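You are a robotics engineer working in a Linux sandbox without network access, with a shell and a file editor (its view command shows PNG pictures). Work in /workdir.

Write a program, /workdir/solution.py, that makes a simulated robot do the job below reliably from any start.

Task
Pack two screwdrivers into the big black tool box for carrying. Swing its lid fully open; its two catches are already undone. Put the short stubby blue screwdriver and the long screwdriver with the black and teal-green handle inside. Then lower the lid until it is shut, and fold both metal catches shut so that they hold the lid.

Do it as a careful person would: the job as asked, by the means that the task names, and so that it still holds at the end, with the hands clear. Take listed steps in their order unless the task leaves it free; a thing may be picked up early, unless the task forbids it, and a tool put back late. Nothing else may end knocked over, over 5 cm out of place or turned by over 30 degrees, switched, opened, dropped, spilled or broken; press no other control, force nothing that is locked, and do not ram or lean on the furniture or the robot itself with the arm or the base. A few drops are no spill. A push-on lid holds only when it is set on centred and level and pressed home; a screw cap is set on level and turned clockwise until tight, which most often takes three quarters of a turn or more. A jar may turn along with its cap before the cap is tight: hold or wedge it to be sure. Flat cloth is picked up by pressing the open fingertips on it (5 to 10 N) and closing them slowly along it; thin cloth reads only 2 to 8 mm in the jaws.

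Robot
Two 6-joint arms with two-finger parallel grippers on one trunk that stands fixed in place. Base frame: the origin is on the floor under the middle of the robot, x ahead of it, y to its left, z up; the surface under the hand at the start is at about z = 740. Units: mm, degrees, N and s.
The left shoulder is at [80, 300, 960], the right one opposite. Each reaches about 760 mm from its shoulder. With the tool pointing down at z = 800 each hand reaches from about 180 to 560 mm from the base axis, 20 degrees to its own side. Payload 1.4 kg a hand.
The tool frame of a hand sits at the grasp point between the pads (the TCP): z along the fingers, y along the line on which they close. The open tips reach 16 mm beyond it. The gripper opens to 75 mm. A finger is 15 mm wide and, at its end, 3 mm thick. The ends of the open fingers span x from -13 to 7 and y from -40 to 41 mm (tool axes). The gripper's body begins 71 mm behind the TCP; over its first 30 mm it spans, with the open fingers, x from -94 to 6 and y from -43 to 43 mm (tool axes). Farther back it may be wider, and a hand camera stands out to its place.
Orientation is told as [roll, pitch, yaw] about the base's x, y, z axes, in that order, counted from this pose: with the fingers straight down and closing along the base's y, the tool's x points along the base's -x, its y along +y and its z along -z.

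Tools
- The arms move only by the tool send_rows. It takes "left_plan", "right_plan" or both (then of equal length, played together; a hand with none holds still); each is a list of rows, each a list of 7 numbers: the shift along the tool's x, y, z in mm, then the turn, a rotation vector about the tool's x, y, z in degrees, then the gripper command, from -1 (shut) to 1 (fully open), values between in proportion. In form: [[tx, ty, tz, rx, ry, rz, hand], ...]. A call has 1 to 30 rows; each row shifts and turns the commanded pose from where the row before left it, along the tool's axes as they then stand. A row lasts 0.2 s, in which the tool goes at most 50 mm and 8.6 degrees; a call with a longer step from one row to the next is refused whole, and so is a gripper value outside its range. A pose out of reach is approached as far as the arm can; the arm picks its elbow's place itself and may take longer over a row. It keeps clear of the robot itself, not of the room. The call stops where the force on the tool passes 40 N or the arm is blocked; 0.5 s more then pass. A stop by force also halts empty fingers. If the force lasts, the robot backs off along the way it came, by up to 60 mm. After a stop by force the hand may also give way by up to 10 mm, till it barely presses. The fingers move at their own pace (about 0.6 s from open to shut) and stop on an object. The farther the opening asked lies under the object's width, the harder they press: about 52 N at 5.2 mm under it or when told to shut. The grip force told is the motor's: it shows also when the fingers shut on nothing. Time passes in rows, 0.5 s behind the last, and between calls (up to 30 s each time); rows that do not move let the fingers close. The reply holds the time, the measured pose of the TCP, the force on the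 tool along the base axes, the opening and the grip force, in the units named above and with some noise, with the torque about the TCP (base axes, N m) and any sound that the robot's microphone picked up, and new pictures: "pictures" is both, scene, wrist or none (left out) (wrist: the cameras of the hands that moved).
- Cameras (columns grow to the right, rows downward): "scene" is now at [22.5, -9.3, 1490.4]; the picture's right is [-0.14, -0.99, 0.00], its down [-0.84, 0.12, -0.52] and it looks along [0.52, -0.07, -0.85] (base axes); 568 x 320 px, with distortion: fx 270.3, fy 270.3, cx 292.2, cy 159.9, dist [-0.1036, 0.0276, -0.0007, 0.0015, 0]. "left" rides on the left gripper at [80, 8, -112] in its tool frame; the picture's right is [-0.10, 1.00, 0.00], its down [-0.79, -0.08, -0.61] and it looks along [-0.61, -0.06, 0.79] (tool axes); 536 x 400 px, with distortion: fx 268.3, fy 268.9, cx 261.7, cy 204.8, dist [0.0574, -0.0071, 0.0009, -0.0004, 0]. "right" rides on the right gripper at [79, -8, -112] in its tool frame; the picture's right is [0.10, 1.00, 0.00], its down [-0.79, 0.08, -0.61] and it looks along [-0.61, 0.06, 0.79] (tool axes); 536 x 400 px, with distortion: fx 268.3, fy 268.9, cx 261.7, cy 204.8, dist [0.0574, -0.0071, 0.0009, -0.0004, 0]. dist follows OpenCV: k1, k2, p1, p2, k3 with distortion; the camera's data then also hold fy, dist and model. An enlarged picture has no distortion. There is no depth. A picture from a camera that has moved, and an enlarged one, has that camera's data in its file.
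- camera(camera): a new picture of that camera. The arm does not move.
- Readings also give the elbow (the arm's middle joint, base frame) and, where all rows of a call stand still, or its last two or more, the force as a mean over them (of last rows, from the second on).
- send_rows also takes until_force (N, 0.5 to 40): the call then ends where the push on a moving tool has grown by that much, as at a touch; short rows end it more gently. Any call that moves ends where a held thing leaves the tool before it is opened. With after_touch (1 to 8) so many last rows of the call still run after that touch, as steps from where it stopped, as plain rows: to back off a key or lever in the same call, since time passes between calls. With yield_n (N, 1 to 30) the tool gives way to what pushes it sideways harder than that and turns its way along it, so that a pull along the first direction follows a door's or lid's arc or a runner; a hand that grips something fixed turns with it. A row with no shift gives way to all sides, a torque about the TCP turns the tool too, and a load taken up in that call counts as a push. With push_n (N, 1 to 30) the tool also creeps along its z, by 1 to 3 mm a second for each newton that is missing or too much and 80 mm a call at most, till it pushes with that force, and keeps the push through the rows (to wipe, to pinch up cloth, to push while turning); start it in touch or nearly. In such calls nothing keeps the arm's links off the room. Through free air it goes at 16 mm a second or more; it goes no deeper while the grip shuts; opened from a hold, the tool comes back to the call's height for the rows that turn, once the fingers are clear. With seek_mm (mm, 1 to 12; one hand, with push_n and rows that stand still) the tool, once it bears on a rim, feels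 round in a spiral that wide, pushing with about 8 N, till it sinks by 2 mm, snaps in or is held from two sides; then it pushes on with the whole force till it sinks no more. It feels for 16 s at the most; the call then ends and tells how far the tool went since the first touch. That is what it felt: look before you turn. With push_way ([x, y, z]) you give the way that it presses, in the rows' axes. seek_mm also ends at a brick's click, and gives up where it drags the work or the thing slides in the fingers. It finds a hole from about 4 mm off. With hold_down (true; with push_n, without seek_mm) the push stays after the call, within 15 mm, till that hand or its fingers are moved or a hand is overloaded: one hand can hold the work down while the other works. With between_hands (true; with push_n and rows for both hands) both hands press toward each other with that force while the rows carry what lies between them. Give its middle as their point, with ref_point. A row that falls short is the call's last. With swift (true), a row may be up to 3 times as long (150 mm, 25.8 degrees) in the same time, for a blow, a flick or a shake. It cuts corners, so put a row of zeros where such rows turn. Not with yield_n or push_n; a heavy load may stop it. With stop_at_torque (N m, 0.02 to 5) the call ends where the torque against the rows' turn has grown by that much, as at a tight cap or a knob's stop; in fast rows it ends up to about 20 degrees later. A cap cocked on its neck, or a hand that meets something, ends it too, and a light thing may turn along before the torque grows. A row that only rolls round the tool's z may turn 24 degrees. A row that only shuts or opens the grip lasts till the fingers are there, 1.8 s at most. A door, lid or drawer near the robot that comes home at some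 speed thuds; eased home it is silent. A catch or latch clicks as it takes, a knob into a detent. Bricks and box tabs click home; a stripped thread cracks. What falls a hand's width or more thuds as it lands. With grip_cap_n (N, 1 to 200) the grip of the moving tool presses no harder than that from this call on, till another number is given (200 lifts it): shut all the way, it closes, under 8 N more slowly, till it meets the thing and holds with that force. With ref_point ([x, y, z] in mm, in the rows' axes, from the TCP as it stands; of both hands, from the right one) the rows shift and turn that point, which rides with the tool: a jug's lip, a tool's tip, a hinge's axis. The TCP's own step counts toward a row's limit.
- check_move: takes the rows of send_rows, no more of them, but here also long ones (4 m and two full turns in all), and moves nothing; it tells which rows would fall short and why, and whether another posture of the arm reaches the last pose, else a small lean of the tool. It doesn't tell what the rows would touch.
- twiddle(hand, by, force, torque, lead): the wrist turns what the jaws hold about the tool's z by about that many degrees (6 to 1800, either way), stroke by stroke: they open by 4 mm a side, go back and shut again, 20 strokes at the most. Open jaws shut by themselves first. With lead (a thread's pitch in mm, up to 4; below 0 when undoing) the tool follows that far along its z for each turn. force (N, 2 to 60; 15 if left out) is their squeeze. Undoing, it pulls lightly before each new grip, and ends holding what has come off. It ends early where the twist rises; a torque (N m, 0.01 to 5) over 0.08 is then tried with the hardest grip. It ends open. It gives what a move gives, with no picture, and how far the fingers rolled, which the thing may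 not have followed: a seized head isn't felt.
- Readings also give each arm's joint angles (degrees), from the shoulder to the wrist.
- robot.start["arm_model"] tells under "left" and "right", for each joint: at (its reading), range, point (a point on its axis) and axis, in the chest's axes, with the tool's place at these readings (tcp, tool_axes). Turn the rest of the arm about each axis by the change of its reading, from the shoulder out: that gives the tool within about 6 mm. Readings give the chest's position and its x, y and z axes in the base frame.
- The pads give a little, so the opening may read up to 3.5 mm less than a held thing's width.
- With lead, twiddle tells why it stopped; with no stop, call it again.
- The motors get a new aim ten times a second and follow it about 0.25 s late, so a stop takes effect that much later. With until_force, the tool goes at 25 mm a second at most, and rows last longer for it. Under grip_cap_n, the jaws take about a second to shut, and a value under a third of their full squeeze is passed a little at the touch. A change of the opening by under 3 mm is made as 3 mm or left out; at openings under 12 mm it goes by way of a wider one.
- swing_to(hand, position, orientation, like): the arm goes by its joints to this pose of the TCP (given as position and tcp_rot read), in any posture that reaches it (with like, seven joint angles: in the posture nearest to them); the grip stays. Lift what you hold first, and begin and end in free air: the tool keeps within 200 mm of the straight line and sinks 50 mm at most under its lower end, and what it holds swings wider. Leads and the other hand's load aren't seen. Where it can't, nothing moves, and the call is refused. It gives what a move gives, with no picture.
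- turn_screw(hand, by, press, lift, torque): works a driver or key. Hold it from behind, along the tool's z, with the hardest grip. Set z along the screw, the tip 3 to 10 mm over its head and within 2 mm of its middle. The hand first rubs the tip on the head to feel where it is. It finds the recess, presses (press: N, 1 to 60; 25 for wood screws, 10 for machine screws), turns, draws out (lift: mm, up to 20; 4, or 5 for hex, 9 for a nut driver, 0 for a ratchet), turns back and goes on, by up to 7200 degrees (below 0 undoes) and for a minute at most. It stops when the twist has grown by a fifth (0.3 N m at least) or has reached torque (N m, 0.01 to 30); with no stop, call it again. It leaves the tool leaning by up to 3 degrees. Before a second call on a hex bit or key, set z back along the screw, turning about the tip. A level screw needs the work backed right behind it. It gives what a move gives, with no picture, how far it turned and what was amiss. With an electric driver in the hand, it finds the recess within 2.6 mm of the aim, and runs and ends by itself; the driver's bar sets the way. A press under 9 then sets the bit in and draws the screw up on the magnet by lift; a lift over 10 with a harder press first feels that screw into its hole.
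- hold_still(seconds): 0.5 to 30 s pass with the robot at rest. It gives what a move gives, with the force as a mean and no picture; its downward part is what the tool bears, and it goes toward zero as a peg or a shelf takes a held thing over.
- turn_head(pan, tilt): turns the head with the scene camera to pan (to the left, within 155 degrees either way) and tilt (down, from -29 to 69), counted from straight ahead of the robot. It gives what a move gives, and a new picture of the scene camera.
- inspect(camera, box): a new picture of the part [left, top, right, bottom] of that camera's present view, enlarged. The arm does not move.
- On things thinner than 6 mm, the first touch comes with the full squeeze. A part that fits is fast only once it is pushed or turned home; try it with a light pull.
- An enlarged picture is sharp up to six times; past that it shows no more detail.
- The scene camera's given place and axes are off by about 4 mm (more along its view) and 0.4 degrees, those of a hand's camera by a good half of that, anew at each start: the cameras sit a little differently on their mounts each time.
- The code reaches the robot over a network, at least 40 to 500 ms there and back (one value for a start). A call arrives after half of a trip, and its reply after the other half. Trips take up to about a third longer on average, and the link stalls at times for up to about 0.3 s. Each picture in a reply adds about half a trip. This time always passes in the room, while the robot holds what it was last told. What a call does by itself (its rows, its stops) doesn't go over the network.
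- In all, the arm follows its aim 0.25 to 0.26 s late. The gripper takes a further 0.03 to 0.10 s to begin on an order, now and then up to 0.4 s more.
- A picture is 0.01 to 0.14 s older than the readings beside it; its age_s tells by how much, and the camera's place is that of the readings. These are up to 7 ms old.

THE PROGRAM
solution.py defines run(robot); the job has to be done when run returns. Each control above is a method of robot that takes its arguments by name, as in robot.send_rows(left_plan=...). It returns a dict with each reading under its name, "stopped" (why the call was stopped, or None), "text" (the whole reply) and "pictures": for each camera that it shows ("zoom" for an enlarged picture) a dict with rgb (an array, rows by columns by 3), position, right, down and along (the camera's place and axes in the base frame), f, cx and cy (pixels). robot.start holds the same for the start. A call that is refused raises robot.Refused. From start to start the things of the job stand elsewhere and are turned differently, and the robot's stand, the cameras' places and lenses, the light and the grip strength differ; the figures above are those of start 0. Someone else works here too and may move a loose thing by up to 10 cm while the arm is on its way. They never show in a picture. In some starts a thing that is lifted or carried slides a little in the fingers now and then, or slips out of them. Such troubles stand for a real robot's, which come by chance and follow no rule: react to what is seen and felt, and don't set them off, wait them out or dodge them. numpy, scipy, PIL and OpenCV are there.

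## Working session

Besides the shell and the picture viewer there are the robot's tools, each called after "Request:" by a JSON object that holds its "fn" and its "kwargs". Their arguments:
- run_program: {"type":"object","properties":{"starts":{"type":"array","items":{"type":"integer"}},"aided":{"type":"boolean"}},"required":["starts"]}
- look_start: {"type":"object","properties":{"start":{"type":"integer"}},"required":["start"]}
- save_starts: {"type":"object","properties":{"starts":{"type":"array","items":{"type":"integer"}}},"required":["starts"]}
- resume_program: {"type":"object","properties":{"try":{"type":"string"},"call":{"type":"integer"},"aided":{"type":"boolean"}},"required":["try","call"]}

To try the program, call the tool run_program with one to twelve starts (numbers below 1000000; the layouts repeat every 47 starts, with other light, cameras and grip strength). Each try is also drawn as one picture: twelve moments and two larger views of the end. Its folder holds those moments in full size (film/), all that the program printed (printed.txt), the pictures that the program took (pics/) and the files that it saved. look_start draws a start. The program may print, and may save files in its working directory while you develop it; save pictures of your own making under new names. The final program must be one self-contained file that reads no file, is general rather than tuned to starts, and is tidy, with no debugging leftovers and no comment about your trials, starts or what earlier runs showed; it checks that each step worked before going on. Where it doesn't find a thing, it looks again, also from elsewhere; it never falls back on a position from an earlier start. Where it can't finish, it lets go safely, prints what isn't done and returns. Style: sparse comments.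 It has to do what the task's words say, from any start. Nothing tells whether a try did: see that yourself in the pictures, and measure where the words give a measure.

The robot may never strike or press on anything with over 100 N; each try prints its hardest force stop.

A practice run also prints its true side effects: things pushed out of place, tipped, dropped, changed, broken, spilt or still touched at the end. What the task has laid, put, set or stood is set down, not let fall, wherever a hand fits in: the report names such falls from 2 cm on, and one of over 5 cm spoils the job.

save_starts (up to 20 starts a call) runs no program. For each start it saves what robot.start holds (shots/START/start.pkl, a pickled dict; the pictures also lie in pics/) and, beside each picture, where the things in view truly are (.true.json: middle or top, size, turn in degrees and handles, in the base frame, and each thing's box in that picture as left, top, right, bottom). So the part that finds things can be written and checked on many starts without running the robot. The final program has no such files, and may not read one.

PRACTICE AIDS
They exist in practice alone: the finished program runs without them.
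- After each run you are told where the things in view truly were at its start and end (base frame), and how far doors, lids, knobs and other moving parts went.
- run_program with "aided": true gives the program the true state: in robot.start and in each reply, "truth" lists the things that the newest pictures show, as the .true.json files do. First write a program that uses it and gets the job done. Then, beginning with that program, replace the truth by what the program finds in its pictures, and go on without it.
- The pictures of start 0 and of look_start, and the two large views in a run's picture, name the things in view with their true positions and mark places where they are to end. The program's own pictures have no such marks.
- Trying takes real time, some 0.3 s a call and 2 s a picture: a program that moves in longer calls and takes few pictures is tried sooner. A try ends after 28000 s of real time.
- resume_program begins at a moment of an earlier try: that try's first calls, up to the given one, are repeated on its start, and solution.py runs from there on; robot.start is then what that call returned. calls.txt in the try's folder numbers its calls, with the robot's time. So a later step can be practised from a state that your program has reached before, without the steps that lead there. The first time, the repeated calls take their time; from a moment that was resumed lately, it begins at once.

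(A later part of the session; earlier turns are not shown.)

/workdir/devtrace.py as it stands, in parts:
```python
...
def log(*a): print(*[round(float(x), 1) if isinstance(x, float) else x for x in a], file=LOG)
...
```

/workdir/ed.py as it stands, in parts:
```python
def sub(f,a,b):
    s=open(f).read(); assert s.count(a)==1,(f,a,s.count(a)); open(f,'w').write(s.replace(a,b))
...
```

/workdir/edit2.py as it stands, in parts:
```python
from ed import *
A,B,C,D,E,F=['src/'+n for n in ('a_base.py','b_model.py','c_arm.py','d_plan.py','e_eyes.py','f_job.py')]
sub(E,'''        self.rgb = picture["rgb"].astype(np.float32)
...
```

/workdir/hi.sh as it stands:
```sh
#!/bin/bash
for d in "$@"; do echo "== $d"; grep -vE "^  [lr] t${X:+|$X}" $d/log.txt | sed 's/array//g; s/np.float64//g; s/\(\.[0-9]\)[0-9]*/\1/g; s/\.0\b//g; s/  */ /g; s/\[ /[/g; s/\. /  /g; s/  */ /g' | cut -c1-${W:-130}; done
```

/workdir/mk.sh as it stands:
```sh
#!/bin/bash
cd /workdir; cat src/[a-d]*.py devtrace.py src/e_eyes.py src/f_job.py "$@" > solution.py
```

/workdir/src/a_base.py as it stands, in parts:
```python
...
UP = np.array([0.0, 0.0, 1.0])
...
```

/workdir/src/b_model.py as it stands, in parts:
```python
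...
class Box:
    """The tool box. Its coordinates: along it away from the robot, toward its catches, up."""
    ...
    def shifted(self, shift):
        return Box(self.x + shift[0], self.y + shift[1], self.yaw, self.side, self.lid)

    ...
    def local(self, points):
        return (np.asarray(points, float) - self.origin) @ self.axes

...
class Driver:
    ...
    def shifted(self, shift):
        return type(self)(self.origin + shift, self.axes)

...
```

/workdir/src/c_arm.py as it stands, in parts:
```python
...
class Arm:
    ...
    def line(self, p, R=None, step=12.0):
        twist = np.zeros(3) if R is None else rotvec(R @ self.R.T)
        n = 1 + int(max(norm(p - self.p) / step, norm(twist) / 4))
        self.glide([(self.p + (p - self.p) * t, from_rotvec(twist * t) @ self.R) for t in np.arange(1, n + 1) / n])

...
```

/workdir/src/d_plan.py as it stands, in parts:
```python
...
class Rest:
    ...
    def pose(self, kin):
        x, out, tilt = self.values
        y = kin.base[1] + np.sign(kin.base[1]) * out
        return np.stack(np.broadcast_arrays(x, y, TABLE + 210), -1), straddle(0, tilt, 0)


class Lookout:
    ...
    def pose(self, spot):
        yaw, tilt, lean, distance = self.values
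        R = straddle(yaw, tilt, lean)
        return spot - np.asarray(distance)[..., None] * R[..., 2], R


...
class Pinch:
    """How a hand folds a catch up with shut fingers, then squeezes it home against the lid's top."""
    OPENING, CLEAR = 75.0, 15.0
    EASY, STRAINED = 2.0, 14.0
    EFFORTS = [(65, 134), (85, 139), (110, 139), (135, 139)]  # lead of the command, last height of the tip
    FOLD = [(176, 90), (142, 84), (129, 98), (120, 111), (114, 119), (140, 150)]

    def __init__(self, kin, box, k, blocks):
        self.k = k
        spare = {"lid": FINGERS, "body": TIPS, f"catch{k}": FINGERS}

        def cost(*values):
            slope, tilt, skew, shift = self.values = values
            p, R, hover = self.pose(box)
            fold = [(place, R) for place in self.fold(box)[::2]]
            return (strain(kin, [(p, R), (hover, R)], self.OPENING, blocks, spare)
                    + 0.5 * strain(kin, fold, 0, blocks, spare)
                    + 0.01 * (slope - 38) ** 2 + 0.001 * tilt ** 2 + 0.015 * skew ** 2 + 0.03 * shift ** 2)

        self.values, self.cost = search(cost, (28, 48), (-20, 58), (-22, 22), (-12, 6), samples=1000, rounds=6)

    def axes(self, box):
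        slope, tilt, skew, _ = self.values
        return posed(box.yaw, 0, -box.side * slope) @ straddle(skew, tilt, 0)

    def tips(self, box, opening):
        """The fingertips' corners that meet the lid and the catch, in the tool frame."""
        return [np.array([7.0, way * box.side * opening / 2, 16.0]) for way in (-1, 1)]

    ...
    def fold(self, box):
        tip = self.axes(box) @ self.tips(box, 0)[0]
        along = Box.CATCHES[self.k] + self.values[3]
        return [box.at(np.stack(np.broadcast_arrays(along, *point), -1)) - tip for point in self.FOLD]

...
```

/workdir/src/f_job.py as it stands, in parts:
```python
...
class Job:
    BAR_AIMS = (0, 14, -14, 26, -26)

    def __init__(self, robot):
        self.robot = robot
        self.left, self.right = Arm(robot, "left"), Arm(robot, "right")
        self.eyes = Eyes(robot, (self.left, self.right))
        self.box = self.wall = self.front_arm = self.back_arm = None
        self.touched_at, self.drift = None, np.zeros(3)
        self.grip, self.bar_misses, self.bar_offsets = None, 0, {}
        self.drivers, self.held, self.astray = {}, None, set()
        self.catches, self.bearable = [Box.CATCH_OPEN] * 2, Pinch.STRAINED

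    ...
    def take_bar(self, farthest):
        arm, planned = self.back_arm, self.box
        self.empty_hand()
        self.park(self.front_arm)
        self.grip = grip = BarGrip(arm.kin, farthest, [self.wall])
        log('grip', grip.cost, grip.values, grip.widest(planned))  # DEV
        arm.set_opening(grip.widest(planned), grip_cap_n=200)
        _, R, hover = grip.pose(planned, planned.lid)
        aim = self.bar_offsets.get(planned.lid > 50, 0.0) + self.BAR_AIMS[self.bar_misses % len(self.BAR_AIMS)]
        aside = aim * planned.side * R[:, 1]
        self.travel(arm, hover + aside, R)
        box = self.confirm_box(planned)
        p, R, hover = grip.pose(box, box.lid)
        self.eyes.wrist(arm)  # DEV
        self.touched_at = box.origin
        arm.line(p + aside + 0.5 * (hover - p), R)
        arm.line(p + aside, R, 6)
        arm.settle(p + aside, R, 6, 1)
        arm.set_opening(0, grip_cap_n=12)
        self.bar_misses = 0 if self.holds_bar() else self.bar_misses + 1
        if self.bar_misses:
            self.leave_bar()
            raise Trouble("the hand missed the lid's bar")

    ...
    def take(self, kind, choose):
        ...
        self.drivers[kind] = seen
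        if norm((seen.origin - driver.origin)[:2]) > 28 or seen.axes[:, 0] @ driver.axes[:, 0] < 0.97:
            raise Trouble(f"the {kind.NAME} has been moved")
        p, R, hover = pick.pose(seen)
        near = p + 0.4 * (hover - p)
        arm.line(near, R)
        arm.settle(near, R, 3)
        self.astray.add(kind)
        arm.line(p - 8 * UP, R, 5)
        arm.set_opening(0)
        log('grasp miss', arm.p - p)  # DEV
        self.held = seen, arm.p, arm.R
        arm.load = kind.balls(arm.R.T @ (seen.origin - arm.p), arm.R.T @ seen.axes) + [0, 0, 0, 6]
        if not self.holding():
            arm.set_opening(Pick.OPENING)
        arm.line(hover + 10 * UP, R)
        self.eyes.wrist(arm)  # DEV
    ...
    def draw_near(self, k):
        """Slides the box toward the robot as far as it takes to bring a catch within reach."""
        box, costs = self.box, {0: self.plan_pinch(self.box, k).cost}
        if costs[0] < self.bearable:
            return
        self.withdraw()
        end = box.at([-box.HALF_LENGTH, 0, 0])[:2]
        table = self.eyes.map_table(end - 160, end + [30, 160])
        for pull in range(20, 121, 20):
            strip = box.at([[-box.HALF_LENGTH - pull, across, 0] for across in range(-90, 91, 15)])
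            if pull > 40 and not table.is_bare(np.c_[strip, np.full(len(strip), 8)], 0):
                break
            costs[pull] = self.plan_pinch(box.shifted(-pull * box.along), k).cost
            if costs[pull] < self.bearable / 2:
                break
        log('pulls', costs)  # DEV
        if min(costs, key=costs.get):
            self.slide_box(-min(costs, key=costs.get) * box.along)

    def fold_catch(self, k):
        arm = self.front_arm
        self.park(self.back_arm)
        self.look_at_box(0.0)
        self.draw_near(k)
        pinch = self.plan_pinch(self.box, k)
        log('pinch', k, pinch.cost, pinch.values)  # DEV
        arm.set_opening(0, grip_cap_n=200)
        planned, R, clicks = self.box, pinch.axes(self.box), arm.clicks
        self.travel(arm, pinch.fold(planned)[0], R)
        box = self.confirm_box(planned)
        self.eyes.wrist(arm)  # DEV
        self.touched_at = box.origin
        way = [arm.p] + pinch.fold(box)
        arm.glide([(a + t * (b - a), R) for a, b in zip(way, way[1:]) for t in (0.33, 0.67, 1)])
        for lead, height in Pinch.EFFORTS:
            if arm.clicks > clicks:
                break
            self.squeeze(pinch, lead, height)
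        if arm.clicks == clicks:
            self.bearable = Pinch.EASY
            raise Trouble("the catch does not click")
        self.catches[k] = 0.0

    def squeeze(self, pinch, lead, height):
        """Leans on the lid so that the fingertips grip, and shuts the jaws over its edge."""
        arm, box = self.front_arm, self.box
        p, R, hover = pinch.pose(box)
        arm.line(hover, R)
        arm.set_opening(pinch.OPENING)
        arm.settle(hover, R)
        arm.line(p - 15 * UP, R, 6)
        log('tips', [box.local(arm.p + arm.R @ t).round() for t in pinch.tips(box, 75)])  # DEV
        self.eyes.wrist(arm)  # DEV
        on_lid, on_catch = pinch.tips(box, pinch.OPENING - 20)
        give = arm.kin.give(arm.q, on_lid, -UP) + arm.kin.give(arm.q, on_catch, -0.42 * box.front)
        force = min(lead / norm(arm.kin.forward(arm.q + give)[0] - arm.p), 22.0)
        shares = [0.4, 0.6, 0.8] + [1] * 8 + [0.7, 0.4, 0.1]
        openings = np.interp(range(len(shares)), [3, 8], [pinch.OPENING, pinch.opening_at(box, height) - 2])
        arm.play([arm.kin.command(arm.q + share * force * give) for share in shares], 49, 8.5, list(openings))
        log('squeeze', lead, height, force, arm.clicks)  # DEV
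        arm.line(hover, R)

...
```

```bash
cd /workdir; cat > edit3.py <<'EOF'
from ed import *
A,B,C,D,E,F=['src/'+n for n in ('a_base.py','b_model.py','c_arm.py','d_plan.py','e_eyes.py','f_job.py')]
sub(D,"    EFFORTS = [(65, 134), (85, 139), (110, 139), (135, 139)]  # lead of the command, last height of the tip\n","")
sub(D,"0.03 * shift ** 2)","0.03 * (shift + 10) ** 2)")
sub(D,"(-22, 22), (-12, 6), samples","(-22, 22), (-18, -6), samples")
sub(F,'''    BAR_AIMS = (0, 14, -14, 26, -26)
''','''    BAR_AIMS = (0, 14, -14, 26, -26)
    CATCH_AIMS = [(0, 0), (-14, 4), (14, 4), (0, -8), (0, 10), (-24, -4), (24, -4)]
    SQUEEZES = [(65, 134, 0), (85, 139, -8), (110, 139, 8), (135, 139, 0)]  # lead, last height, place along
''')
sub(F,"self.catches, self.bearable = [Box.CATCH_OPEN] * 2, Pinch.STRAINED","self.catches, self.catch_misses = [Box.CATCH_OPEN] * 2, 0")
sub(F,'''        if costs[0] < self.bearable:
''','''        bearable = Pinch.EASY if self.catch_misses > 1 else Pinch.STRAINED
        if costs[0] < bearable:
''')
sub(F,"costs[pull] < self.bearable / 2","costs[pull] < bearable / 2")
sub(F,'''        self.touched_at = box.origin
        way = [arm.p] + pinch.fold(box)''','''        self.touched_at = box.origin
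        box = box.shifted(box.axes[:, :2] @ self.CATCH_AIMS[self.catch_misses % len(self.CATCH_AIMS)])
        way = [arm.p] + pinch.fold(box)''')
sub(F,'''        for lead, height in Pinch.EFFORTS:
            if arm.clicks > clicks:
                break
            self.squeeze(pinch, lead, height)
        if arm.clicks == clicks:
            self.bearable = Pinch.EASY
''','''        for lead, height, place in self.SQUEEZES:
            if arm.clicks == clicks:
                self.squeeze(pinch, box.shifted(place * box.along), lead, height)
        if arm.clicks == clicks:
            self.catch_misses += 1
''')
sub(F,"def squeeze(self, pinch, lead, height):","def squeeze(self, pinch, box, lead, height):")
sub(F,"        arm, box = self.front_arm, self.box\n        p, R, hover = pinch.pose(box)","        arm = self.front_arm\n        p, R, hover = pinch.pose(box)")
sub(F,"        log('tips', [box.local(arm.p + arm.R @ t).round() for t in pinch.tips(box, 75)])  # DEV\n","")
sub(F,"arm.line(p - 8 * UP, R, 5)","arm.line(p - 4 * UP, R, 5)")
EOF
python edit3.py; ./mk.sh; cat > sm.sh <<'EOF'
#!/bin/bash
# one-line summary per run
for d in "$@"; do echo -n "${d#runs/} "; grep -E "^(TROUBLE|room|pulls|squeeze|grasp miss|put miss|drift|put |pick |offset)|thud|stopped.*(force|block)" $d/log.txt | sed -E 's/^offset.*/o/; s/^pick \S+ \S+ ([0-9]+).*/pick\1/; s/^put ([0-9]+).*/put\1/; s/^grasp miss \[ *(\S+) +(\S+) +([-0-9]+).*/gz\3/; s/^put miss \[ *(\S+) +(\S+) +([-0-9]+).*/pz\3/; s/^squeeze ([0-9]+) .* ([0-9])$/s\1:\2/; s/^pulls.* ([0-9]+): [^:]*$/pull\1/; s/^  . t([0-9]+).*thud.*/THUD\1/; s/^  . t([0-9]+).*stopped.*/STOP\1/; s/^TROUBLE the (.*)/<\1>/; s/screwdriver //; s/\.[0-9 ] */ /g; s/ +/ /g' | tr '\n' ' '; echo; done
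EOF
chmod +x sm.sh; ./sm.sh runs/030*
```

```text
030_start100 o pick0 gz-4 put0 pz5 pick0 gz-3 put9 pz-5 o s65:0 s85:0 s110:0 s135:0 <catch does not click> s65:1 s65:1 s85:1 s110:2 drift [-0 15 0 ] 
030_start101 o o pick5 gz5 put1 pz-13 pick0 gz7 put2 pz-14 o s65:1 s65:2 drift [ 1 -8 0 ] 
030_start102 o pick0 gz0 put1 pz-6 pick0 gz4 put15 pz-11 o s65:1 s65:2 drift [7 2 0 ] 
030_start96 o pick7 gz1 put8 pz7 pick0 gz-6 put27 pz4 o THUD230 s65:1 s65:2 drift [4 6 0 ] 
030_start98 o o pick19 gz-2 put15 pz3 pick0 gz-4 put32 pz6 o THUD227 s65:1 pull60 s65:2 drift [-44 1 0 ] 
030_start99 o o pick3 gz-0 put4 pz-12 pick0 gz2 put11 pz-12 o s65:1 s65:1 s85:2 drift [ 4 -14 0 ] 
```

Request:
{"fn": "run_program", "kwargs": {"starts": [103,104,105,106,107,108,109,110], "aided": true}}

```text
start 103: the program ran to its end; ended at 477 s after 173 calls; force stops 0; side effects: none; picture: runs/031_start103/film.png
truly, at the start (base frame, mm): tool box lid middle [684.0, 19.0, 896.0], turned to -0.0 degrees (shut 0.0, open 105.0); stubby screwdriver middle [660.0, -190.0, 755.0], turned 90.0 degrees; tool box middle [684.0, 14.0, 801.0], turned -177.0 degrees; screwdriver middle [526.0, -277.0, 756.0], turned 94.0 degrees; tool box left catch middle [787.0, 147.0, 835.0], turned to 60.0 degrees (shut 0.0, open 60.0); tool box right catch middle [568.0, 135.0, 835.0], turned to 60.0 degrees (shut 0.0, open 60.0); sponge middle [420.0, 370.0, 756.0]; dusting brush middle [455.0, 270.0, 748.0], turned -178.0 degrees; washer middle [490.0, -325.0, 741.0], turned 90.0 degrees; washer bag middle [498.0, -360.0, 748.0]; warranty leaflet middle [435.0, -201.0, 740.0], its own corners [[481.0, -263.0, 740.0], [478.0, -138.0, 740.0], [388.0, -140.0, 740.0], [391.0,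 -265.0, 741.0]], 100% lying open; washer middle [501.0, -337.0, 741.0], turned 90.0 degrees; spray bottle trigger middle [438.0, 491.0, 965.0], turned to -0.0 degrees (shut 0.0, open 20.0); spray bottle middle [425.0, 525.0, 875.0], turned 110.0 degrees; fan lead middle [583.0, -322.0, 742.0]; dock cord middle [574.0, 437.0, 746.0]
truly, at the end (base frame, mm): tool box lid middle [686.0, 26.0, 896.0], turned to -0.0 degrees (shut 0.0, open 105.0); tool box middle [686.0, 21.0, 801.0], turned -176.0 degrees; tool box left catch middle [787.0, 138.0, 854.0], turned to 0.0 degrees (shut 0.0, open 60.0); tool box right catch middle [568.0, 122.0, 854.0], turned to 0.0 degrees (shut 0.0, open 60.0); sponge middle [420.0, 370.0, 756.0]; central radiator screw middle [510.0, -458.0, 989.0], turned to 720.0 degrees (shut 720.0, open 0.0); dusting brush middle [455.0, 270.0, 748.0], turned -178.0 degrees; spray bottle middle [425.0, 525.0, 875.0], turned 110.0 degrees; warranty leaflet middle [434.0, -201.0, 740.0], its own corners [[481.0, -263.0, 740.0], [478.0, -138.0, 741.0], [388.0, -140.0, 740.0], [391.0, -265.0, 740.0]], 100% lying open; washer middle [490.0, -325.0, 741.0], turned 90.0 degrees; washer bag middle [498.0, -360.0, 748.0]; supply switch middle [371.0, -574.0, 800.0], turned to -10.0 degrees (shut -10.0, open 10.0); computer middle [529.0, -586.0, 922.0], turned 85.0 degrees; fan connector middle [552.0, -385.0, 743.0], turned 173.0 degrees; fan lead middle [583.0, -322.0, 742.0]; dock cord middle [574.0, 437.0, 746.0]
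truly, parts that move: tool box lid turns from 0 (shut) to 105 (open) degrees: -0 at the start, -0 to 105 on the way, -0 at the end; tool box left catch turns from 0 (shut) to 60 (open) degrees: 60 at the start, 0 to 60 on the way, 0 at the end; tool box right catch turns from 0 (shut) to 60 (open) degrees: 60 at the start, -0 to 60 on the way, 0 at the end; spray bottle trigger turns from 0 (shut) to 20 (open) degrees: -0 at the start, -0 to -0 on the way, -0 at the end; case fan rotor turns from 0 (shut) to 360 (open) degrees: -0 at the start, -0 to -0 on the way, -0 at the end; speed dial turns from 0 (shut) to 270 (open) degrees: 0 at the start, 0 to 0 on the way, 0 at the end; dock switch turns from -10 (shut) to 10 (open) degrees: -10 at the start, -10 to -10 on the way, -10 at the end; central radiator screw turns from 720 (shut) to 0 (open) degrees: 720 at the start, 720 to 720 on the way, 720 at the end
Both screwdrivers are in the box, its lid is shut and both catches have clicked.

start 104: the program ran to its end; ended at 330 s after 118 calls; force stops 0; side effects: none; picture: runs/031_start104/film.png
truly, at the start (base frame, mm): tool box lid middle [640.0, 100.0, 896.0], turned to -0.0 degrees (shut 0.0, open 105.0); stubby screwdriver middle [660.0, -90.0, 755.0], turned 90.0 degrees; tool box middle [640.0, 95.0, 801.0], turned 178.0 degrees; screwdriver middle [526.0, -177.0, 756.0], turned 94.0 degrees; tool box left catch middle [755.0, 217.0, 835.0], turned to 60.0 degrees (shut 0.0, open 60.0); tool box right catch middle [535.0, 226.0, 835.0], turned to 60.0 degrees (shut 0.0, open 60.0); dusting brush middle [455.0, 370.0, 748.0], turned -178.0 degrees; washer middle [490.0, -225.0, 741.0], turned 90.0 degrees; washer bag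 middle [498.0, -260.0, 748.0]; washer middle [501.0, -237.0, 741.0], turned 90.0 degrees; warranty leaflet middle [435.0, -101.0, 740.0], its own corners [[481.0, -163.0, 740.0], [478.0, -38.0, 740.0], [388.0, -40.0, 740.0], [391.0, -165.0, 741.0]], 100% lying open; sponge middle [420.0, 470.0, 756.0]; fan connector middle [552.0, -285.0, 743.0], turned 173.0 degrees; fan lead middle [583.0, -222.0, 742.0]; supply switch middle [371.0, -474.0, 800.0], turned to -10.0 degrees (shut -10.0, open 10.0); computer middle [529.0, -486.0, 922.0], turned 85.0 degrees
truly, at the end (base frame, mm): tool box lid middle [643.0, 97.0, 896.0], turned to -0.0 degrees (shut 0.0, open 105.0); tool box middle [643.0, 92.0, 801.0], turned 178.0 degrees; tool box left catch middle [757.0, 197.0, 854.0], turned to 0.0 degrees (shut 0.0, open 60.0); tool box right catch middle [537.0, 205.0, 854.0], turned to 0.0 degrees (shut 0.0, open 60.0); central radiator screw middle [510.0, -358.0, 989.0], turned to 720.0 degrees (shut 720.0, open 0.0); dusting brush middle [455.0, 370.0, 748.0], turned -178.0 degrees; sponge middle [420.0, 470.0, 756.0]; supply switch middle [371.0, -474.0, 800.0], turned to -10.0 degrees (shut -10.0, open 10.0); washer bag middle [498.0, -260.0, 748.0]; warranty leaflet middle [436.0, -101.0, 740.0], its own corners [[482.0, -163.0, 740.0], [480.0, -38.0, 741.0], [390.0, -39.0, 740.0], [392.0, -164.0, 740.0]], 100% lying open; computer middle [529.0, -486.0, 922.0], turned 85.0 degrees; fan connector middle [552.0, -285.0, 743.0], turned 173.0 degrees; spray bottle middle [425.0, 625.0, 875.0], turned 110.0 degrees; memory module middle [521.0, -503.0, 869.0], turned 85.0 degrees; fan lead middle [583.0, -222.0, 742.0]; case fan rotor middle [642.0, -257.0, 753.0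], turned to -0.0 degrees (shut 0.0, open 360.0)
truly, parts that move: tool box lid turns from 0 (shut) to 105 (open) degrees: -0 at the start, -0 to 105 on the way, -0 at the end; tool box left catch turns from 0 (shut) to 60 (open) degrees: 60 at the start, 0 to 60 on the way, 0 at the end; tool box right catch turns from 0 (shut) to 60 (open) degrees: 60 at the start, -0 to 60 on the way, 0 at the end; supply switch turns from -10 (shut) to 10 (open) degrees: -10 at the start, -10 to -10 on the way, -10 at the end; case fan rotor turns from 0 (shut) to 360 (open) degrees: -0 at the start, -0 to -0 on the way, -0 at the end; speed dial turns from 0 (shut) to 270 (open) degrees: 0 at the start, 0 to 0 on the way, 0 at the end; dock switch turns from -10 (shut) to 10 (open) degrees: -10 at the start, -10 to -10 on the way, -10 at the end; tester switch turns from -10 (shut) to 10 (open) degrees: -10 at the start, -10 to -10 on the way, -10 at the end
Both screwdrivers are in the box, its lid is shut and both catches have clicked.

start 105: the program ran to its end; ended at 252 s after 108 calls; force stops 0; side effects: none; picture: runs/031_start105/film.png
truly, at the start (base frame, mm): tool box lid middle [651.0, 86.0, 896.0], turned to -0.0 degrees (shut 0.0, open 105.0); stubby screwdriver middle [610.0, -140.0, 755.0], turned 90.0 degrees; tool box middle [651.0, 81.0, 801.0], turned -175.0 degrees; screwdriver middle [476.0, -227.0, 756.0], turned 94.0 degrees; tool box left catch middle [750.0, 216.0, 835.0], turned to 60.0 degrees (shut 0.0, open 60.0); tool box right catch middle [531.0, 199.0, 835.0], turned to 60.0 degrees (shut 0.0, open 60.0); dusting brush middle [405.0, 320.0, 748.0], turned -178.0 degrees; washer bag middle [448.0, -310.0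, 748.0]; washer middle [440.0, -275.0, 741.0], turned 90.0 degrees; washer middle [451.0, -287.0, 741.0], turned 90.0 degrees; sponge middle [370.0, 420.0, 756.0]; fan connector middle [502.0, -335.0, 743.0], turned 173.0 degrees; fan lead middle [533.0, -272.0, 742.0]; warranty leaflet middle [385.0, -151.0, 740.0], its own corners [[431.0, -213.0, 740.0], [428.0, -88.0, 740.0], [338.0, -90.0, 740.0], [341.0, -215.0, 741.0]], 100% lying open; computer middle [479.0, -536.0, 922.0], turned 85.0 degrees; case fan rotor middle [592.0, -307.0, 753.0], turned to -0.0 degrees (shut 0.0, open 360.0)
truly, at the end (base frame, mm): tool box lid middle [663.0, -80.0, 959.0], turned to 105.0 degrees (shut 0.0, open 105.0); stubby screwdriver middle [540.0, 124.0, 759.0], turned 20.0 degrees; tool box middle [651.0, 80.0, 801.0], turned -175.0 degrees; screwdriver middle [619.0, 71.0, 760.0], turned 96.0 degrees; tool box left catch middle [750.0, 215.0, 835.0], turned to 60.0 degrees (shut 0.0, open 60.0); tool box right catch middle [531.0, 198.0, 835.0], turned to 60.0 degrees (shut 0.0, open 60.0); fan lead middle [533.0, -272.0, 742.0]; case fan rotor middle [592.0, -307.0, 753.0], turned to -0.0 degrees (shut 0.0, open 360.0); case fan middle [592.0, -307.0, 752.0], turned 118.0 degrees; dusting brush middle [405.0, 320.0, 748.0], turned -178.0 degrees; sponge middle [370.0, 420.0, 756.0]; speed dial middle [786.0, -196.0, 777.0], turned to 0.0 degrees (shut 0.0, open 270.0); block battery middle [775.0, -149.0, 753.0], turned 90.0 degrees; fan tester middle [775.0, -198.0, 758.0], turned 90.0 degrees; fan connector middle [502.0, -335.0, 743.0], turned 173.0 degrees; washer bag middle [448.0, -310.0, 748.0]
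truly, parts that move: tool box lid turns from 0 (shut) to 105 (open) degrees: -0 at the start, -0 to 105 on the way, 105 at the end; tool box left catch turns from 0 (shut) to 60 (open) degrees: 60 at the start, 60 to 60 on the way, 60 at the end; tool box right catch turns from 0 (shut) to 60 (open) degrees: 60 at the start, 60 to 60 on the way, 60 at the end; case fan rotor turns from 0 (shut) to 360 (open) degrees: -0 at the start, -0 to -0 on the way, -0 at the end; central radiator screw turns from 720 (shut) to 0 (open) degrees: 720 at the start, 720 to 720 on the way, 720 at the end; speed dial turns from 0 (shut) to 270 (open) degrees: 0 at the start, 0 to 0 on the way, 0 at the end; dock switch turns from -10 (shut) to 10 (open) degrees: -10 at the start, -10 to -10 on the way, -10 at the end; tester switch turns from -10 (shut) to 10 (open) degrees: -10 at the start, -10 to -10 on the way, -10 at the end
Hitch: the right arm was stopped on its way.
Hitch: the right arm was stopped on its way.
Hitch: the right arm was stopped on its way.
Hitch: the right arm was stopped on its way.
Hitch: the right arm was stopped on its way.
Hitch: the right arm was stopped on its way.
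Hitch: the right arm was stopped on its way.
Hitch: the right arm was stopped on its way.
Hitch: the right arm was stopped on its way.
Hitch: the right arm was stopped on its way.
Not done: shutting the lid; folding the near catch; folding the far catch; leaving the box in its place; drawing the hands back.

start 106: the program ran to its end; ended at 777 s after 371 calls; force stops 0; side effects: none; picture: runs/031_start106/film.png
truly, at the start (base frame, mm): tool box lid middle [623.0, 26.0, 896.0], turned to -0.0 degrees (shut 0.0, open 105.0); stubby screwdriver middle [660.0, -140.0, 755.0], turned 90.0 degrees; tool box middle [623.0, 31.0, 801.0], turned 2.0 degrees; screwdriver middle [526.0, -227.0, 756.0], turned 94.0 degrees; tool box left catch middle [516.0, -99.0, 835.0], turned to 60.0 degrees (shut 0.0, open 60.0); tool box right catch middle [736.0, -93.0, 835.0], turned to 60.0 degrees (shut 0.0, open 60.0); dusting brush middle [455.0, 320.0, 748.0], turned -178.0 degrees; washer bag middle [498.0, -310.0, 748.0]; washer middle [490.0, -275.0, 741.0], turned 90.0 degrees; washer middle [501.0, -287.0, 741.0], turned 90.0 degrees; sponge middle [420.0, 420.0, 756.0]; fan connector middle [552.0, -335.0, 743.0], turned 173.0 degrees; warranty leaflet middle [435.0, -151.0, 740.0], its own corners [[481.0, -213.0, 740.0], [478.0, -88.0, 740.0], [388.0, -90.0, 740.0], [391.0, -215.0, 741.0]], 100% lying open; fan lead middle [583.0, -272.0, 742.0]; computer middle [529.0, -536.0, 922.0], turned 85.0 degrees; case fan rotor middle [642.0, -307.0, 753.0], turned to -0.0 degrees (shut 0.0, open 360.0)
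truly, at the end (base frame, mm): tool box lid middle [632.0, 65.0, 896.0], turned to -0.0 degrees (shut 0.0, open 105.0); tool box middle [633.0, 70.0, 801.0], turned -5.0 degrees; tool box left catch middle [514.0, -30.0, 854.0], turned to 0.0 degrees (shut 0.0, open 60.0); tool box right catch middle [732.0, -66.0, 835.0], turned to 60.0 degrees (shut 0.0, open 60.0); central radiator screw middle [510.0, -408.0, 989.0], turned to 720.0 degrees (shut 720.0, open 0.0); sponge middle [420.0, 420.0, 756.0]; dusting brush middle [455.0, 320.0, 748.0], turned -178.0 degrees; washer bag middle [498.0, -310.0, 748.0]; warranty leaflet middle [448.0, -162.0, 740.0], its own corners [[492.0, -226.0, 740.0], [495.0, -101.0, 741.0], [405.0, -99.0, 740.0], [402.0, -224.0, 740.0]], 100% lying open; supply switch middle [371.0, -524.0, 800.0], turned to -10.0 degrees (shut -10.0, open 10.0); spray bottle middle [425.0, 575.0, 875.0], turned 110.0 degrees; computer middle [529.0, -536.0, 922.0], turned 85.0 degrees; fan connector middle [552.0, -335.0, 743.0], turned 173.0 degrees; fan lead middle [583.0, -272.0, 742.0]; dock cord middle [574.0, 487.0, 746.0]; case fan rotor middle [642.0, -307.0, 753.0], turned to -0.0 degrees (shut 0.0, open 360.0)
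truly, parts that move: tool box lid turns from 0 (shut) to 105 (open) degrees: -0 at the start, -0 to 105 on the way, -0 at the end; tool box left catch turns from 0 (shut) to 60 (open) degrees: 60 at the start, -0 to 60 on the way, 0 at the end; tool box right catch turns from 0 (shut) to 60 (open) degrees: 60 at the start, 60 to 60 on the way, 60 at the end; case fan rotor turns from 0 (shut) to 360 (open) degrees: -0 at the start, -0 to -0 on the way, -0 at the end; supply switch turns from -10 (shut) to 10 (open) degrees: -10 at the start, -10 to -10 on the way, -10 at the end; speed dial turns from 0 (shut) to 270 (open) degrees: 0 at the start, 0 to 0 on the way, 0 at the end; tester switch turns from -10 (shut) to 10 (open) degrees: -10 at the start, -10 to -10 on the way, -10 at the end; central radiator screw turns from 720 (shut) to 0 (open) degrees: 720 at the start, 720 to 720 on the way, 720 at the end
Hitch: the box has been moved.
Hitch: the right arm was stopped on its way.
Hitch: the catch does not click.
Hitch: the catch does not click.
Hitch: the catch does not click.
Hitch: the catch does not click.
Hitch: the catch does not click.
Hitch: the catch does not click.
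Hitch: the catch does not click.
Not done: folding the near catch; folding the far catch; leaving the box in its place; drawing the hands back.

start 107: the program ran to its end; ended at 323 s after 83 calls; force stops 0; side effects: none; picture: runs/031_start107/film.png
truly, at the start (base frame, mm): tool box lid middle [583.0, 76.0, 896.0], turned to -0.0 degrees (shut 0.0, open 105.0); stubby screwdriver middle [510.0, -140.0, 755.0], turned 90.0 degrees; tool box middle [583.0, 71.0, 801.0], turned 180.0 degrees; screwdriver middle [376.0, -227.0, 756.0], turned 94.0 degrees; tool box left catch middle [694.0, 197.0, 835.0], turned to 60.0 degrees (shut 0.0, open 60.0); tool box right catch middle [474.0, 199.0, 835.0], turned to 60.0 degrees (shut 0.0, open 60.0); washer bag middle [348.0, -310.0, 748.0]; fan connector middle [402.0, -335.0, 743.0], turned 173.0 degrees; fan lead middle [433.0, -272.0, 742.0]; washer middle [351.0, -287.0, 741.0], turned 90.0 degrees; washer middle [340.0, -275.0, 741.0], turned 90.0 degrees; case fan rotor middle [492.0, -307.0, 753.0], turned to -0.0 degrees (shut 0.0, open 360.0); case fan middle [492.0, -307.0, 752.0], turned 118.0 degrees; drive dock middle [506.0, 350.0, 773.0], turned 90.0 degrees; dusting brush middle [305.0, 320.0, 748.0], turned -178.0 degrees; sponge middle [270.0, 420.0, 756.0]
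truly, at the end (base frame, mm): tool box lid middle [581.0, -91.0, 959.0], turned to 105.0 degrees (shut 0.0, open 105.0); stubby screwdriver middle [443.0, 95.0, 759.0], turned 83.0 degrees; tool box middle [582.0, 69.0, 801.0], turned 180.0 degrees; screwdriver middle [376.0, -227.0, 756.0], turned 94.0 degrees; tool box left catch middle [693.0, 195.0, 835.0], turned to 60.0 degrees (shut 0.0, open 60.0); tool box right catch middle [473.0, 197.0, 835.0], turned to 60.0 degrees (shut 0.0, open 60.0); central radiator screw middle [360.0, -408.0, 989.0], turned to 720.0 degrees (shut 720.0, open 0.0); dusting brush middle [305.0, 320.0, 748.0], turned -178.0 degrees; washer bag middle [348.0, -310.0, 748.0]; front radiator screw middle [472.0, -418.0, 989.0], turned to 720.0 degrees (shut 720.0, open 0.0); washer middle [340.0, -275.0, 741.0], turned 90.0 degrees; washer middle [351.0, -287.0, 741.0], turned 90.0 degrees; spray bottle trigger middle [288.0, 541.0, 965.0], turned to -0.0 degrees (shut 0.0, open 20.0); sponge middle [270.0, 420.0, 756.0]; fan connector middle [402.0, -335.0, 743.0], turned 173.0 degrees; computer middle [379.0, -536.0, 922.0], turned 85.0 degrees
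truly, parts that move: tool box lid turns from 0 (shut) to 105 (open) degrees: -0 at the start, -0 to 105 on the way, 105 at the end; tool box left catch turns from 0 (shut) to 60 (open) degrees: 60 at the start, 60 to 60 on the way, 60 at the end; tool box right catch turns from 0 (shut) to 60 (open) degrees: 60 at the start, 60 to 60 on the way, 60 at the end; case fan rotor turns from 0 (shut) to 360 (open) degrees: -0 at the start, -0 to -0 on the way, -0 at the end; dock switch turns from -10 (shut) to 10 (open) degrees: -10 at the start, -10 to -10 on the way, -10 at the end; central radiator screw turns from 720 (shut) to 0 (open) degrees: 720 at the start, 720 to 720 on the way, 720 at the end; speed dial turns from 0 (shut) to 270 (open) degrees: 0 at the start, 0 to 0 on the way, 0 at the end; front radiator screw turns from 720 (shut) to 0 (open) degrees: 720 at the start, 720 to 720 on the way, 720 at the end
Hitch: the right arm was stopped on its way.
Hitch: the right arm was stopped on its way.
Hitch: the right arm was stopped on its way.
Hitch: the right arm was stopped on its way.
Hitch: the right arm was stopped on its way.
Hitch: the right arm was stopped on its way.
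Hitch: the right arm was stopped on its way.
Hitch: the right arm was stopped on its way.
Not done: packing the long screwdriver; shutting the lid; folding the near catch; folding the far catch; leaving the box in its place; drawing the hands back.

start 108: the program ran to its end; ended at 374 s after 157 calls; force stops 0; side effects: none; picture: runs/031_start108/film.png
truly, at the start (base frame, mm): tool box lid middle [603.0, 19.0, 896.0], turned to -0.0 degrees (shut 0.0, open 105.0); stubby screwdriver middle [610.0, -140.0, 755.0], turned 90.0 degrees; tool box middle [603.0, 24.0, 801.0], turned -3.0 degrees; screwdriver middle [476.0, -227.0, 756.0], turned 94.0 degrees; tool box left catch middle [487.0, -98.0, 835.0], turned to 60.0 degrees (shut 0.0, open 60.0); tool box right catch middle [707.0, -108.0, 835.0], turned to 60.0 degrees (shut 0.0, open 60.0); dusting brush middle [405.0, 320.0, 748.0], turned -178.0 degrees; washer bag middle [448.0, -310.0, 748.0]; washer middle [440.0, -275.0, 741.0], turned 90.0 degrees; washer middle [451.0, -287.0, 741.0], turned 90.0 degrees; sponge middle [370.0, 420.0, 756.0]; fan connector middle [502.0, -335.0, 743.0], turned 173.0 degrees; fan lead middle [533.0, -272.0, 742.0]; warranty leaflet middle [385.0, -151.0, 740.0], its own corners [[431.0, -213.0, 740.0], [428.0, -88.0, 740.0], [338.0, -90.0, 740.0], [341.0, -215.0, 741.0]], 100% lying open; computer middle [479.0, -536.0, 922.0], turned 85.0 degrees; case fan rotor middle [592.0, -307.0, 753.0], turned to -0.0 degrees (shut 0.0, open 360.0)
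truly, at the end (base frame, mm): tool box lid middle [617.0, 34.0, 896.0], turned to -0.0 degrees (shut 0.0, open 105.0); tool box middle [617.0, 39.0, 801.0], turned -4.0 degrees; tool box left catch middle [501.0, -63.0, 854.0], turned to 0.0 degrees (shut 0.0, open 60.0); tool box right catch middle [720.0, -76.0, 854.0], turned to 0.0 degrees (shut 0.0, open 60.0); central radiator screw middle [460.0, -408.0, 989.0], turned to 720.0 degrees (shut 720.0, open 0.0); dusting brush middle [405.0, 320.0, 748.0], turned -178.0 degrees; sponge middle [370.0, 420.0, 756.0]; spray bottle trigger middle [388.0, 541.0, 965.0], turned to -0.0 degrees (shut 0.0, open 20.0); washer bag middle [448.0, -310.0, 748.0]; warranty leaflet middle [393.0, -160.0, 740.0], its own corners [[438.0, -223.0, 740.0], [439.0, -98.0, 741.0], [349.0, -97.0, 740.0], [348.0, -222.0, 740.0]], 100% lying open; supply switch middle [321.0, -524.0, 800.0], turned to -10.0 degrees (shut -10.0, open 10.0); computer middle [479.0, -536.0, 922.0], turned 85.0 degrees; spray bottle middle [375.0, 575.0, 875.0], turned 110.0 degrees; fan connector middle [502.0, -335.0, 743.0], turned 173.0 degrees; fan lead middle [533.0, -272.0, 742.0]; dock cord middle [524.0, 487.0, 746.0]
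truly, parts that move: tool box lid turns from 0 (shut) to 105 (open) degrees: -0 at the start, -0 to 105 on the way, -0 at the end; tool box left catch turns from 0 (shut) to 60 (open) degrees: 60 at the start, 0 to 60 on the way, 0 at the end; tool box right catch turns from 0 (shut) to 60 (open) degrees: 60 at the start, 0 to 60 on the way, 0 at the end; case fan rotor turns from 0 (shut) to 360 (open) degrees: -0 at the start, -0 to -0 on the way, -0 at the end; central radiator screw turns from 720 (shut) to 0 (open) degrees: 720 at the start, 720 to 720 on the way, 720 at the end; speed dial turns from 0 (shut) to 270 (open) degrees: 0 at the start, 0 to 0 on the way, 0 at the end; dock switch turns from -10 (shut) to 10 (open) degrees: -10 at the start, -10 to -10 on the way, -10 at the end; tester switch turns from -10 (shut) to 10 (open) degrees: -10 at the start, -10 to -10 on the way, -10 at the end
Hitch: the right arm was stopped on its way.
Both screwdrivers are in the box, its lid is shut and both catches have clicked.

start 109: the program ran to its end; ended at 295 s after 85 calls; force stops 0; side effects: none; picture: runs/031_start109/film.png
truly, at the start (base frame, mm): tool box lid middle [520.0, 82.0, 896.0], turned to -0.0 degrees (shut 0.0, open 105.0); stubby screwdriver middle [510.0, -140.0, 755.0], turned 90.0 degrees; tool box middle [520.0, 77.0, 801.0], turned 176.0 degrees; screwdriver middle [376.0, -227.0, 756.0], turned 94.0 degrees; tool box left catch middle [639.0, 196.0, 835.0], turned to 60.0 degrees (shut 0.0, open 60.0); tool box right catch middle [419.0, 211.0, 835.0], turned to 60.0 degrees (shut 0.0, open 60.0); washer bag middle [348.0, -310.0, 748.0]; fan connector middle [402.0, -335.0, 743.0], turned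 173.0 degrees; fan lead middle [433.0, -272.0, 742.0]; washer middle [351.0, -287.0, 741.0], turned 90.0 degrees; washer middle [340.0, -275.0, 741.0], turned 90.0 degrees; case fan rotor middle [492.0, -307.0, 753.0], turned to -0.0 degrees (shut 0.0, open 360.0); drive dock middle [506.0, 350.0, 773.0], turned 90.0 degrees; case fan middle [492.0, -307.0, 752.0], turned 118.0 degrees; dusting brush middle [305.0, 320.0, 748.0], turned -178.0 degrees; sponge middle [270.0, 420.0, 756.0]
truly, at the end (base frame, mm): tool box lid middle [509.0, -84.0, 959.0], turned to 105.0 degrees (shut 0.0, open 105.0); stubby screwdriver middle [382.0, 116.0, 759.0], turned 89.0 degrees; tool box middle [518.0, 76.0, 801.0], turned 177.0 degrees; screwdriver middle [376.0, -227.0, 756.0], turned 94.0 degrees; tool box left catch middle [636.0, 196.0, 835.0], turned to 60.0 degrees (shut 0.0, open 60.0); tool box right catch middle [416.0, 209.0, 835.0], turned to 60.0 degrees (shut 0.0, open 60.0); central radiator screw middle [360.0, -408.0, 989.0], turned to 720.0 degrees (shut 720.0, open 0.0); dusting brush middle [305.0, 320.0, 748.0], turned -178.0 degrees; washer bag middle [348.0, -310.0, 748.0]; washer middle [340.0, -275.0, 741.0], turned 90.0 degrees; washer middle [351.0, -287.0, 741.0], turned 90.0 degrees; spray bottle trigger middle [288.0, 541.0, 965.0], turned to -0.0 degrees (shut 0.0, open 20.0); sponge middle [270.0, 420.0, 756.0]; computer middle [379.0, -536.0, 922.0], turned 85.0 degrees; fan connector middle [402.0, -335.0, 743.0], turned 173.0 degrees; fan lead middle [433.0, -272.0, 742.0]
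truly, parts that move: tool box lid turns from 0 (shut) to 105 (open) degrees: -0 at the start, -0 to 105 on the way, 105 at the end; tool box left catch turns from 0 (shut) to 60 (open) degrees: 60 at the start, 60 to 60 on the way, 60 at the end; tool box right catch turns from 0 (shut) to 60 (open) degrees: 60 at the start, 60 to 60 on the way, 60 at the end; case fan rotor turns from 0 (shut) to 360 (open) degrees: -0 at the start, -0 to -0 on the way, -0 at the end; dock switch turns from -10 (shut) to 10 (open) degrees: -10 at the start, -10 to -10 on the way, -10 at the end; central radiator screw turns from 720 (shut) to 0 (open) degrees: 720 at the start, 720 to 720 on the way, 720 at the end; speed dial turns from 0 (shut) to 270 (open) degrees: 0 at the start, 0 to 0 on the way, 0 at the end; spray bottle trigger turns from 0 (shut) to 20 (open) degrees: -0 at the start, -0 to -0 on the way, -0 at the end
Hitch: the right arm was stopped on its way.
Hitch: the right arm was stopped on its way.
Hitch: the right arm was stopped on its way.
Hitch: the right arm was stopped on its way.
Hitch: the right arm was stopped on its way.
Hitch: the right arm was stopped on its way.
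Hitch: the right arm was stopped on its way.
Hitch: the right arm was stopped on its way.
Not done: packing the long screwdriver; shutting the lid; folding the near catch; folding the far catch; leaving the box in its place; drawing the hands back.

start 110: the program ran to its end; ended at 364 s after 120 calls; force stops 1, the hardest at 40 N; side effects: none; picture: runs/031_start110/film.png
truly, at the start (base frame, mm): tool box lid middle [631.0, 128.0, 896.0], turned to -0.0 degrees (shut 0.0, open 105.0); stubby screwdriver middle [610.0, -90.0, 755.0], turned 90.0 degrees; tool box middle [631.0, 123.0, 801.0], turned -177.0 degrees; screwdriver middle [476.0, -177.0, 756.0], turned 94.0 degrees; tool box left catch middle [734.0, 256.0, 835.0], turned to 60.0 degrees (shut 0.0, open 60.0); tool box right catch middle [514.0, 244.0, 835.0], turned to 60.0 degrees (shut 0.0, open 60.0); fan connector middle [502.0, -285.0, 743.0], turned 173.0 degrees; washer bag middle [448.0, -260.0, 748.0]; dusting brush middle [405.0, 370.0, 748.0], turned -178.0 degrees; washer middle [451.0, -237.0, 741.0], turned 90.0 degrees; fan lead middle [533.0, -222.0, 742.0]; case fan rotor middle [592.0, -257.0, 753.0], turned to -0.0 degrees (shut 0.0, open 360.0); case fan middle [592.0, -257.0, 752.0], turned 118.0 degrees; washer middle [440.0, -225.0, 741.0], turned 90.0 degrees; computer middle [479.0, -486.0, 922.0], turned 85.0 degrees; sponge middle [370.0, 470.0, 756.0]
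truly, at the end (base frame, mm): tool box lid middle [630.0, 127.0, 896.0], turned to -0.0 degrees (shut 0.0, open 105.0); tool box middle [631.0, 122.0, 801.0], turned -177.0 degrees; tool box left catch middle [734.0, 237.0, 854.0], turned to 0.0 degrees (shut 0.0, open 60.0); tool box right catch middle [514.0, 224.0, 854.0], turned to 0.0 degrees (shut 0.0, open 60.0); dusting brush middle [405.0, 370.0, 748.0], turned -178.0 degrees; washer bag middle [448.0, -260.0, 748.0]; sponge middle [370.0, 470.0, 756.0]; warranty leaflet middle [384.0, -101.0, 740.0], its own corners [[431.0, -163.0, 740.0], [428.0, -38.0, 741.0], [338.0, -40.0, 740.0], [341.0, -165.0, 740.0]], 100% lying open; supply switch middle [321.0, -474.0, 800.0], turned to -10.0 degrees (shut -10.0, open 10.0); computer middle [479.0, -486.0, 922.0], turned 85.0 degrees; fan connector middle [502.0, -285.0, 743.0], turned 173.0 degrees; fan lead middle [533.0, -222.0, 742.0]; spray bottle middle [375.0, 625.0, 875.0], turned 110.0 degrees; case fan rotor middle [592.0, -257.0, 753.0], turned to -0.0 degrees (shut 0.0, open 360.0); case fan middle [592.0, -257.0, 752.0], turned 118.0 degrees; drive dock middle [606.0, 400.0, 773.0], turned 90.0 degrees
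truly, parts that move: tool box lid turns from 0 (shut) to 105 (open) degrees: -0 at the start, -0 to 105 on the way, -0 at the end; tool box left catch turns from 0 (shut) to 60 (open) degrees: 60 at the start, 0 to 60 on the way, 0 at the end; tool box right catch turns from 0 (shut) to 60 (open) degrees: 60 at the start, 0 to 60 on the way, 0 at the end; case fan rotor turns from 0 (shut) to 360 (open) degrees: -0 at the start, -0 to -0 on the way, -0 at the end; central radiator screw turns from 720 (shut) to 0 (open) degrees: 720 at the start, 720 to 720 on the way, 720 at the end; speed dial turns from 0 (shut) to 270 (open) degrees: 0 at the start, 0 to 0 on the way, 0 at the end; dock switch turns from -10 (shut) to 10 (open) degrees: -10 at the start, -10 to -10 on the way, -10 at the end; tester switch turns from -10 (shut) to 10 (open) degrees: -10 at the start, -10 to -10 on the way, -10 at the end
Both screwdrivers are in the box, its lid is shut and both catches have clicked.
```

```bash
cd /workdir; ./sm.sh runs/031* | sed 's/right arm was stopped on its way/stopped/g'; for s in 105 107 109 108 106 110; do echo == $s; grep -m1 -B3 -E "TROUBLE the right|stopped in.*force|stopped in.*block" runs/031_start$s/log.txt | sed 's/  */ /g; s/\.0\b//g' | cut -c1-420; done
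```

```text
031_start103 o o pick8 gz2 put2 pz-9 pick0 gz5 put14 pz-10 o THUD261 s65:1 pull40 s65:1 s85:1 s110:1 s135:2 drift [-32 -11 0 ] 
031_start104 o o pick13 gz4 put21 pz-3 pick0 gz-0 put35 pz-5 o s65:1 s65:2 drift [-0 -3 0 ] 
031_start105 o o pick4 gz-2 put12 pz-1 pick0 gz-5 put27 pz7 <stopped> <stopped> <stopped> <stopped> <stopped> <stopped> <stopped> <stopped> <stopped> <stopped> 
031_start106 <box has been moved> o o pick0 gz0 put0 pz-4 pick0 gz2 put6 pz-3 o s65:1 <stopped> s65:1 s85:1 s110:1 s135:1 <catch does not click> s65:1 s85:1 s110:1 s135:1 <catch does not click> s65:1 s85:1 s110:1 s135:1 <catch does not click> s65:1 s85:1 s110:1 s135:1 <catch does not click> s65:1 s85:1 s110:1 s135:1 <catch does not click> s65:1 s85:1 s110:1 s135:1 <catch does not click> s65:1 s85:1 s110:1 s135:1 <catch does not click> 
031_start107 o pick1 gz-3 put10 pz-0 pick0 <stopped> pick0 <stopped> pick0 <stopped> pick0 <stopped> pick0 <stopped> pick0 <stopped> pick0 <stopped> pick0 <stopped> 
031_start108 o pick0 gz-3 put0 pz-6 pick0 gz2 THUD152 <stopped> pick0 gz1 put6 pz-7 o s65:1 s65:1 s85:1 s110:1 s135:2 drift [12 14 0 ] 
031_start109 o pick4 gz-2 put14 pz3 pick0 <stopped> pick0 <stopped> pick0 <stopped> pick0 <stopped> pick0 <stopped> pick0 <stopped> pick0 <stopped> pick0 <stopped> 
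031_start110 o o pick5 gz3 put22 pz-10 pick0 STOP179 gz5 put28 pz-4 o s65:1 s65:2 drift [ 2 -0 0 ] 
== 105
 r t214.9 p[ 580 -158 951] lag[-11 -8 -7] F[-1 0 -1] w61.6 box [651, 80] -175 105 60 60 
 seen box [644.4 82. ] 4.2 104.7 56 [56, 56] ERR [-6.6 2. ] -0.2 -0.3
 r t216.7 p[ 579 -158 952] lag[-25 -29 18] F[-2 -1 1] w61.6 box [651, 80] -175 105 60 60 right hand out of reach, approached as far as the arm can: row 1 (row 1: joint 4 at its end (1 is at the shoulder); short by 8 mm and 2 degrees)
TROUBLE the right arm was stopped on its way
== 107
 r t163.1 p[400 61 939] lag[-1 0 -8] F[3 4 1] w54 box [582, 69] 180 105 60 60 
 r t170.7 p[ 433 -94 1110] lag[-1 4 -2] F[5 5 4] w54 box [582, 69] 180 105 60 60 
 r t175.6 p[ 285 -231 824] lag[8 4 9] F[-1 3 4] w54 box [582, 69] 180 105 60 60 scre[ 376 -227 756]94/89 right hand out of reach, approached as far as the arm can: row 20 (row 20: the arm would meet the robot's body; short by 9 mm and 1 degrees)
TROUBLE the right arm was stopped on its way
== 109
 fit long [ 319.4 -229.8 746. ] -0.8 42 84 32 46
sighted [ 321.5 -229.8 744.7] -1 ERR [ 15.3 2.1 -11.3] -4.8
 r t157.6 p[ 258 -237 798] lag[-26 -7 26] F[-2 -1 2] w53.5 box [518, 76] 177 105 60 60 scre[ 376 -227 756]94/89 right hand out of reach, approached as far as the arm can: row 3 (row 3: the arm would meet the robot's body; short by 13 mm and 1 degrees)
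TROUBLE the right arm was stopped on its way
== 108
 r t149.8 p[ 377 -229 746] lag[5 4 9] F[-2 1 9] w29.5 box [613, 25] -5 105 60 60 scre[ 478 -223 756]93/89 
grasp miss [6.4 3.9 2.9]
 r t152.4 p[ 358 -234 817] lag[-3 -2 -5] F[0 0 0] w0 box [613, 25] -5 105 60 60 scre[ 448 -232 756]94/90 stopped in row 8 (right hand): the held thing left the tool; the commanded pose is now the measured one heard: thud stopped in row 8 (right hand): the held thing left the tool; the commanded pose is now the measured one
TROUBLE the right arm was stopped on its way
== 106
 r t287.4 p[505 -72 894] lag[ 1 6 16] F[5 0 3] w40.6 box [627, 33] 0 -0 -0 60 heard: click
squeeze 65 134 15.4 1
 r t288.6 p[504 -75 896] lag[ -2 20 -32] F[0 0 1] w39.9 box [627, 33] 0 -0 0 60 stopped in row 2 (right hand): the held thing left the tool; the commanded pose is now the measured one stopped in row 2 (right hand): the held thing left the tool; the commanded pose is now the measured one
TROUBLE the right arm was stopped on its way
== 110
 r t174.4 p[ 353 -199 753] lag[0 1 2] F[-1 2 2] w54.2 box [631, 123] -177 105 60 60 scre[ 476 -177 756]94/89 
 r t175.8 p[ 359 -198 756] lag[-6 -2 -6] F[-1 1 -2] w54.2 box [631, 123] -177 105 60 60 scre[ 476 -177 756]94/89 
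 r t178.2 p[ 362 -197 738] lag[-6 0 12] F[-16 -2 30] w53.8 box [631, 123] -177 105 60 60 scre[ 476 -177 756]94/89 
 r t179.5 p[ 363 -208 737] lag[ -5 -11 11] F[ 0 -1 0] w29.6 box [631, 123] -177 105 60 60 scre[ 480 -188 756]97/89 stopped in row 1 (right hand): the force on the tool passed its limit at 40 N (the readings are from after the stop); the commanded pose is now the measured one stopped in row 1 (right hand): the force on the tool passed its limit at 40 N (the readings are from after the stop); the commanded pose is now 
```

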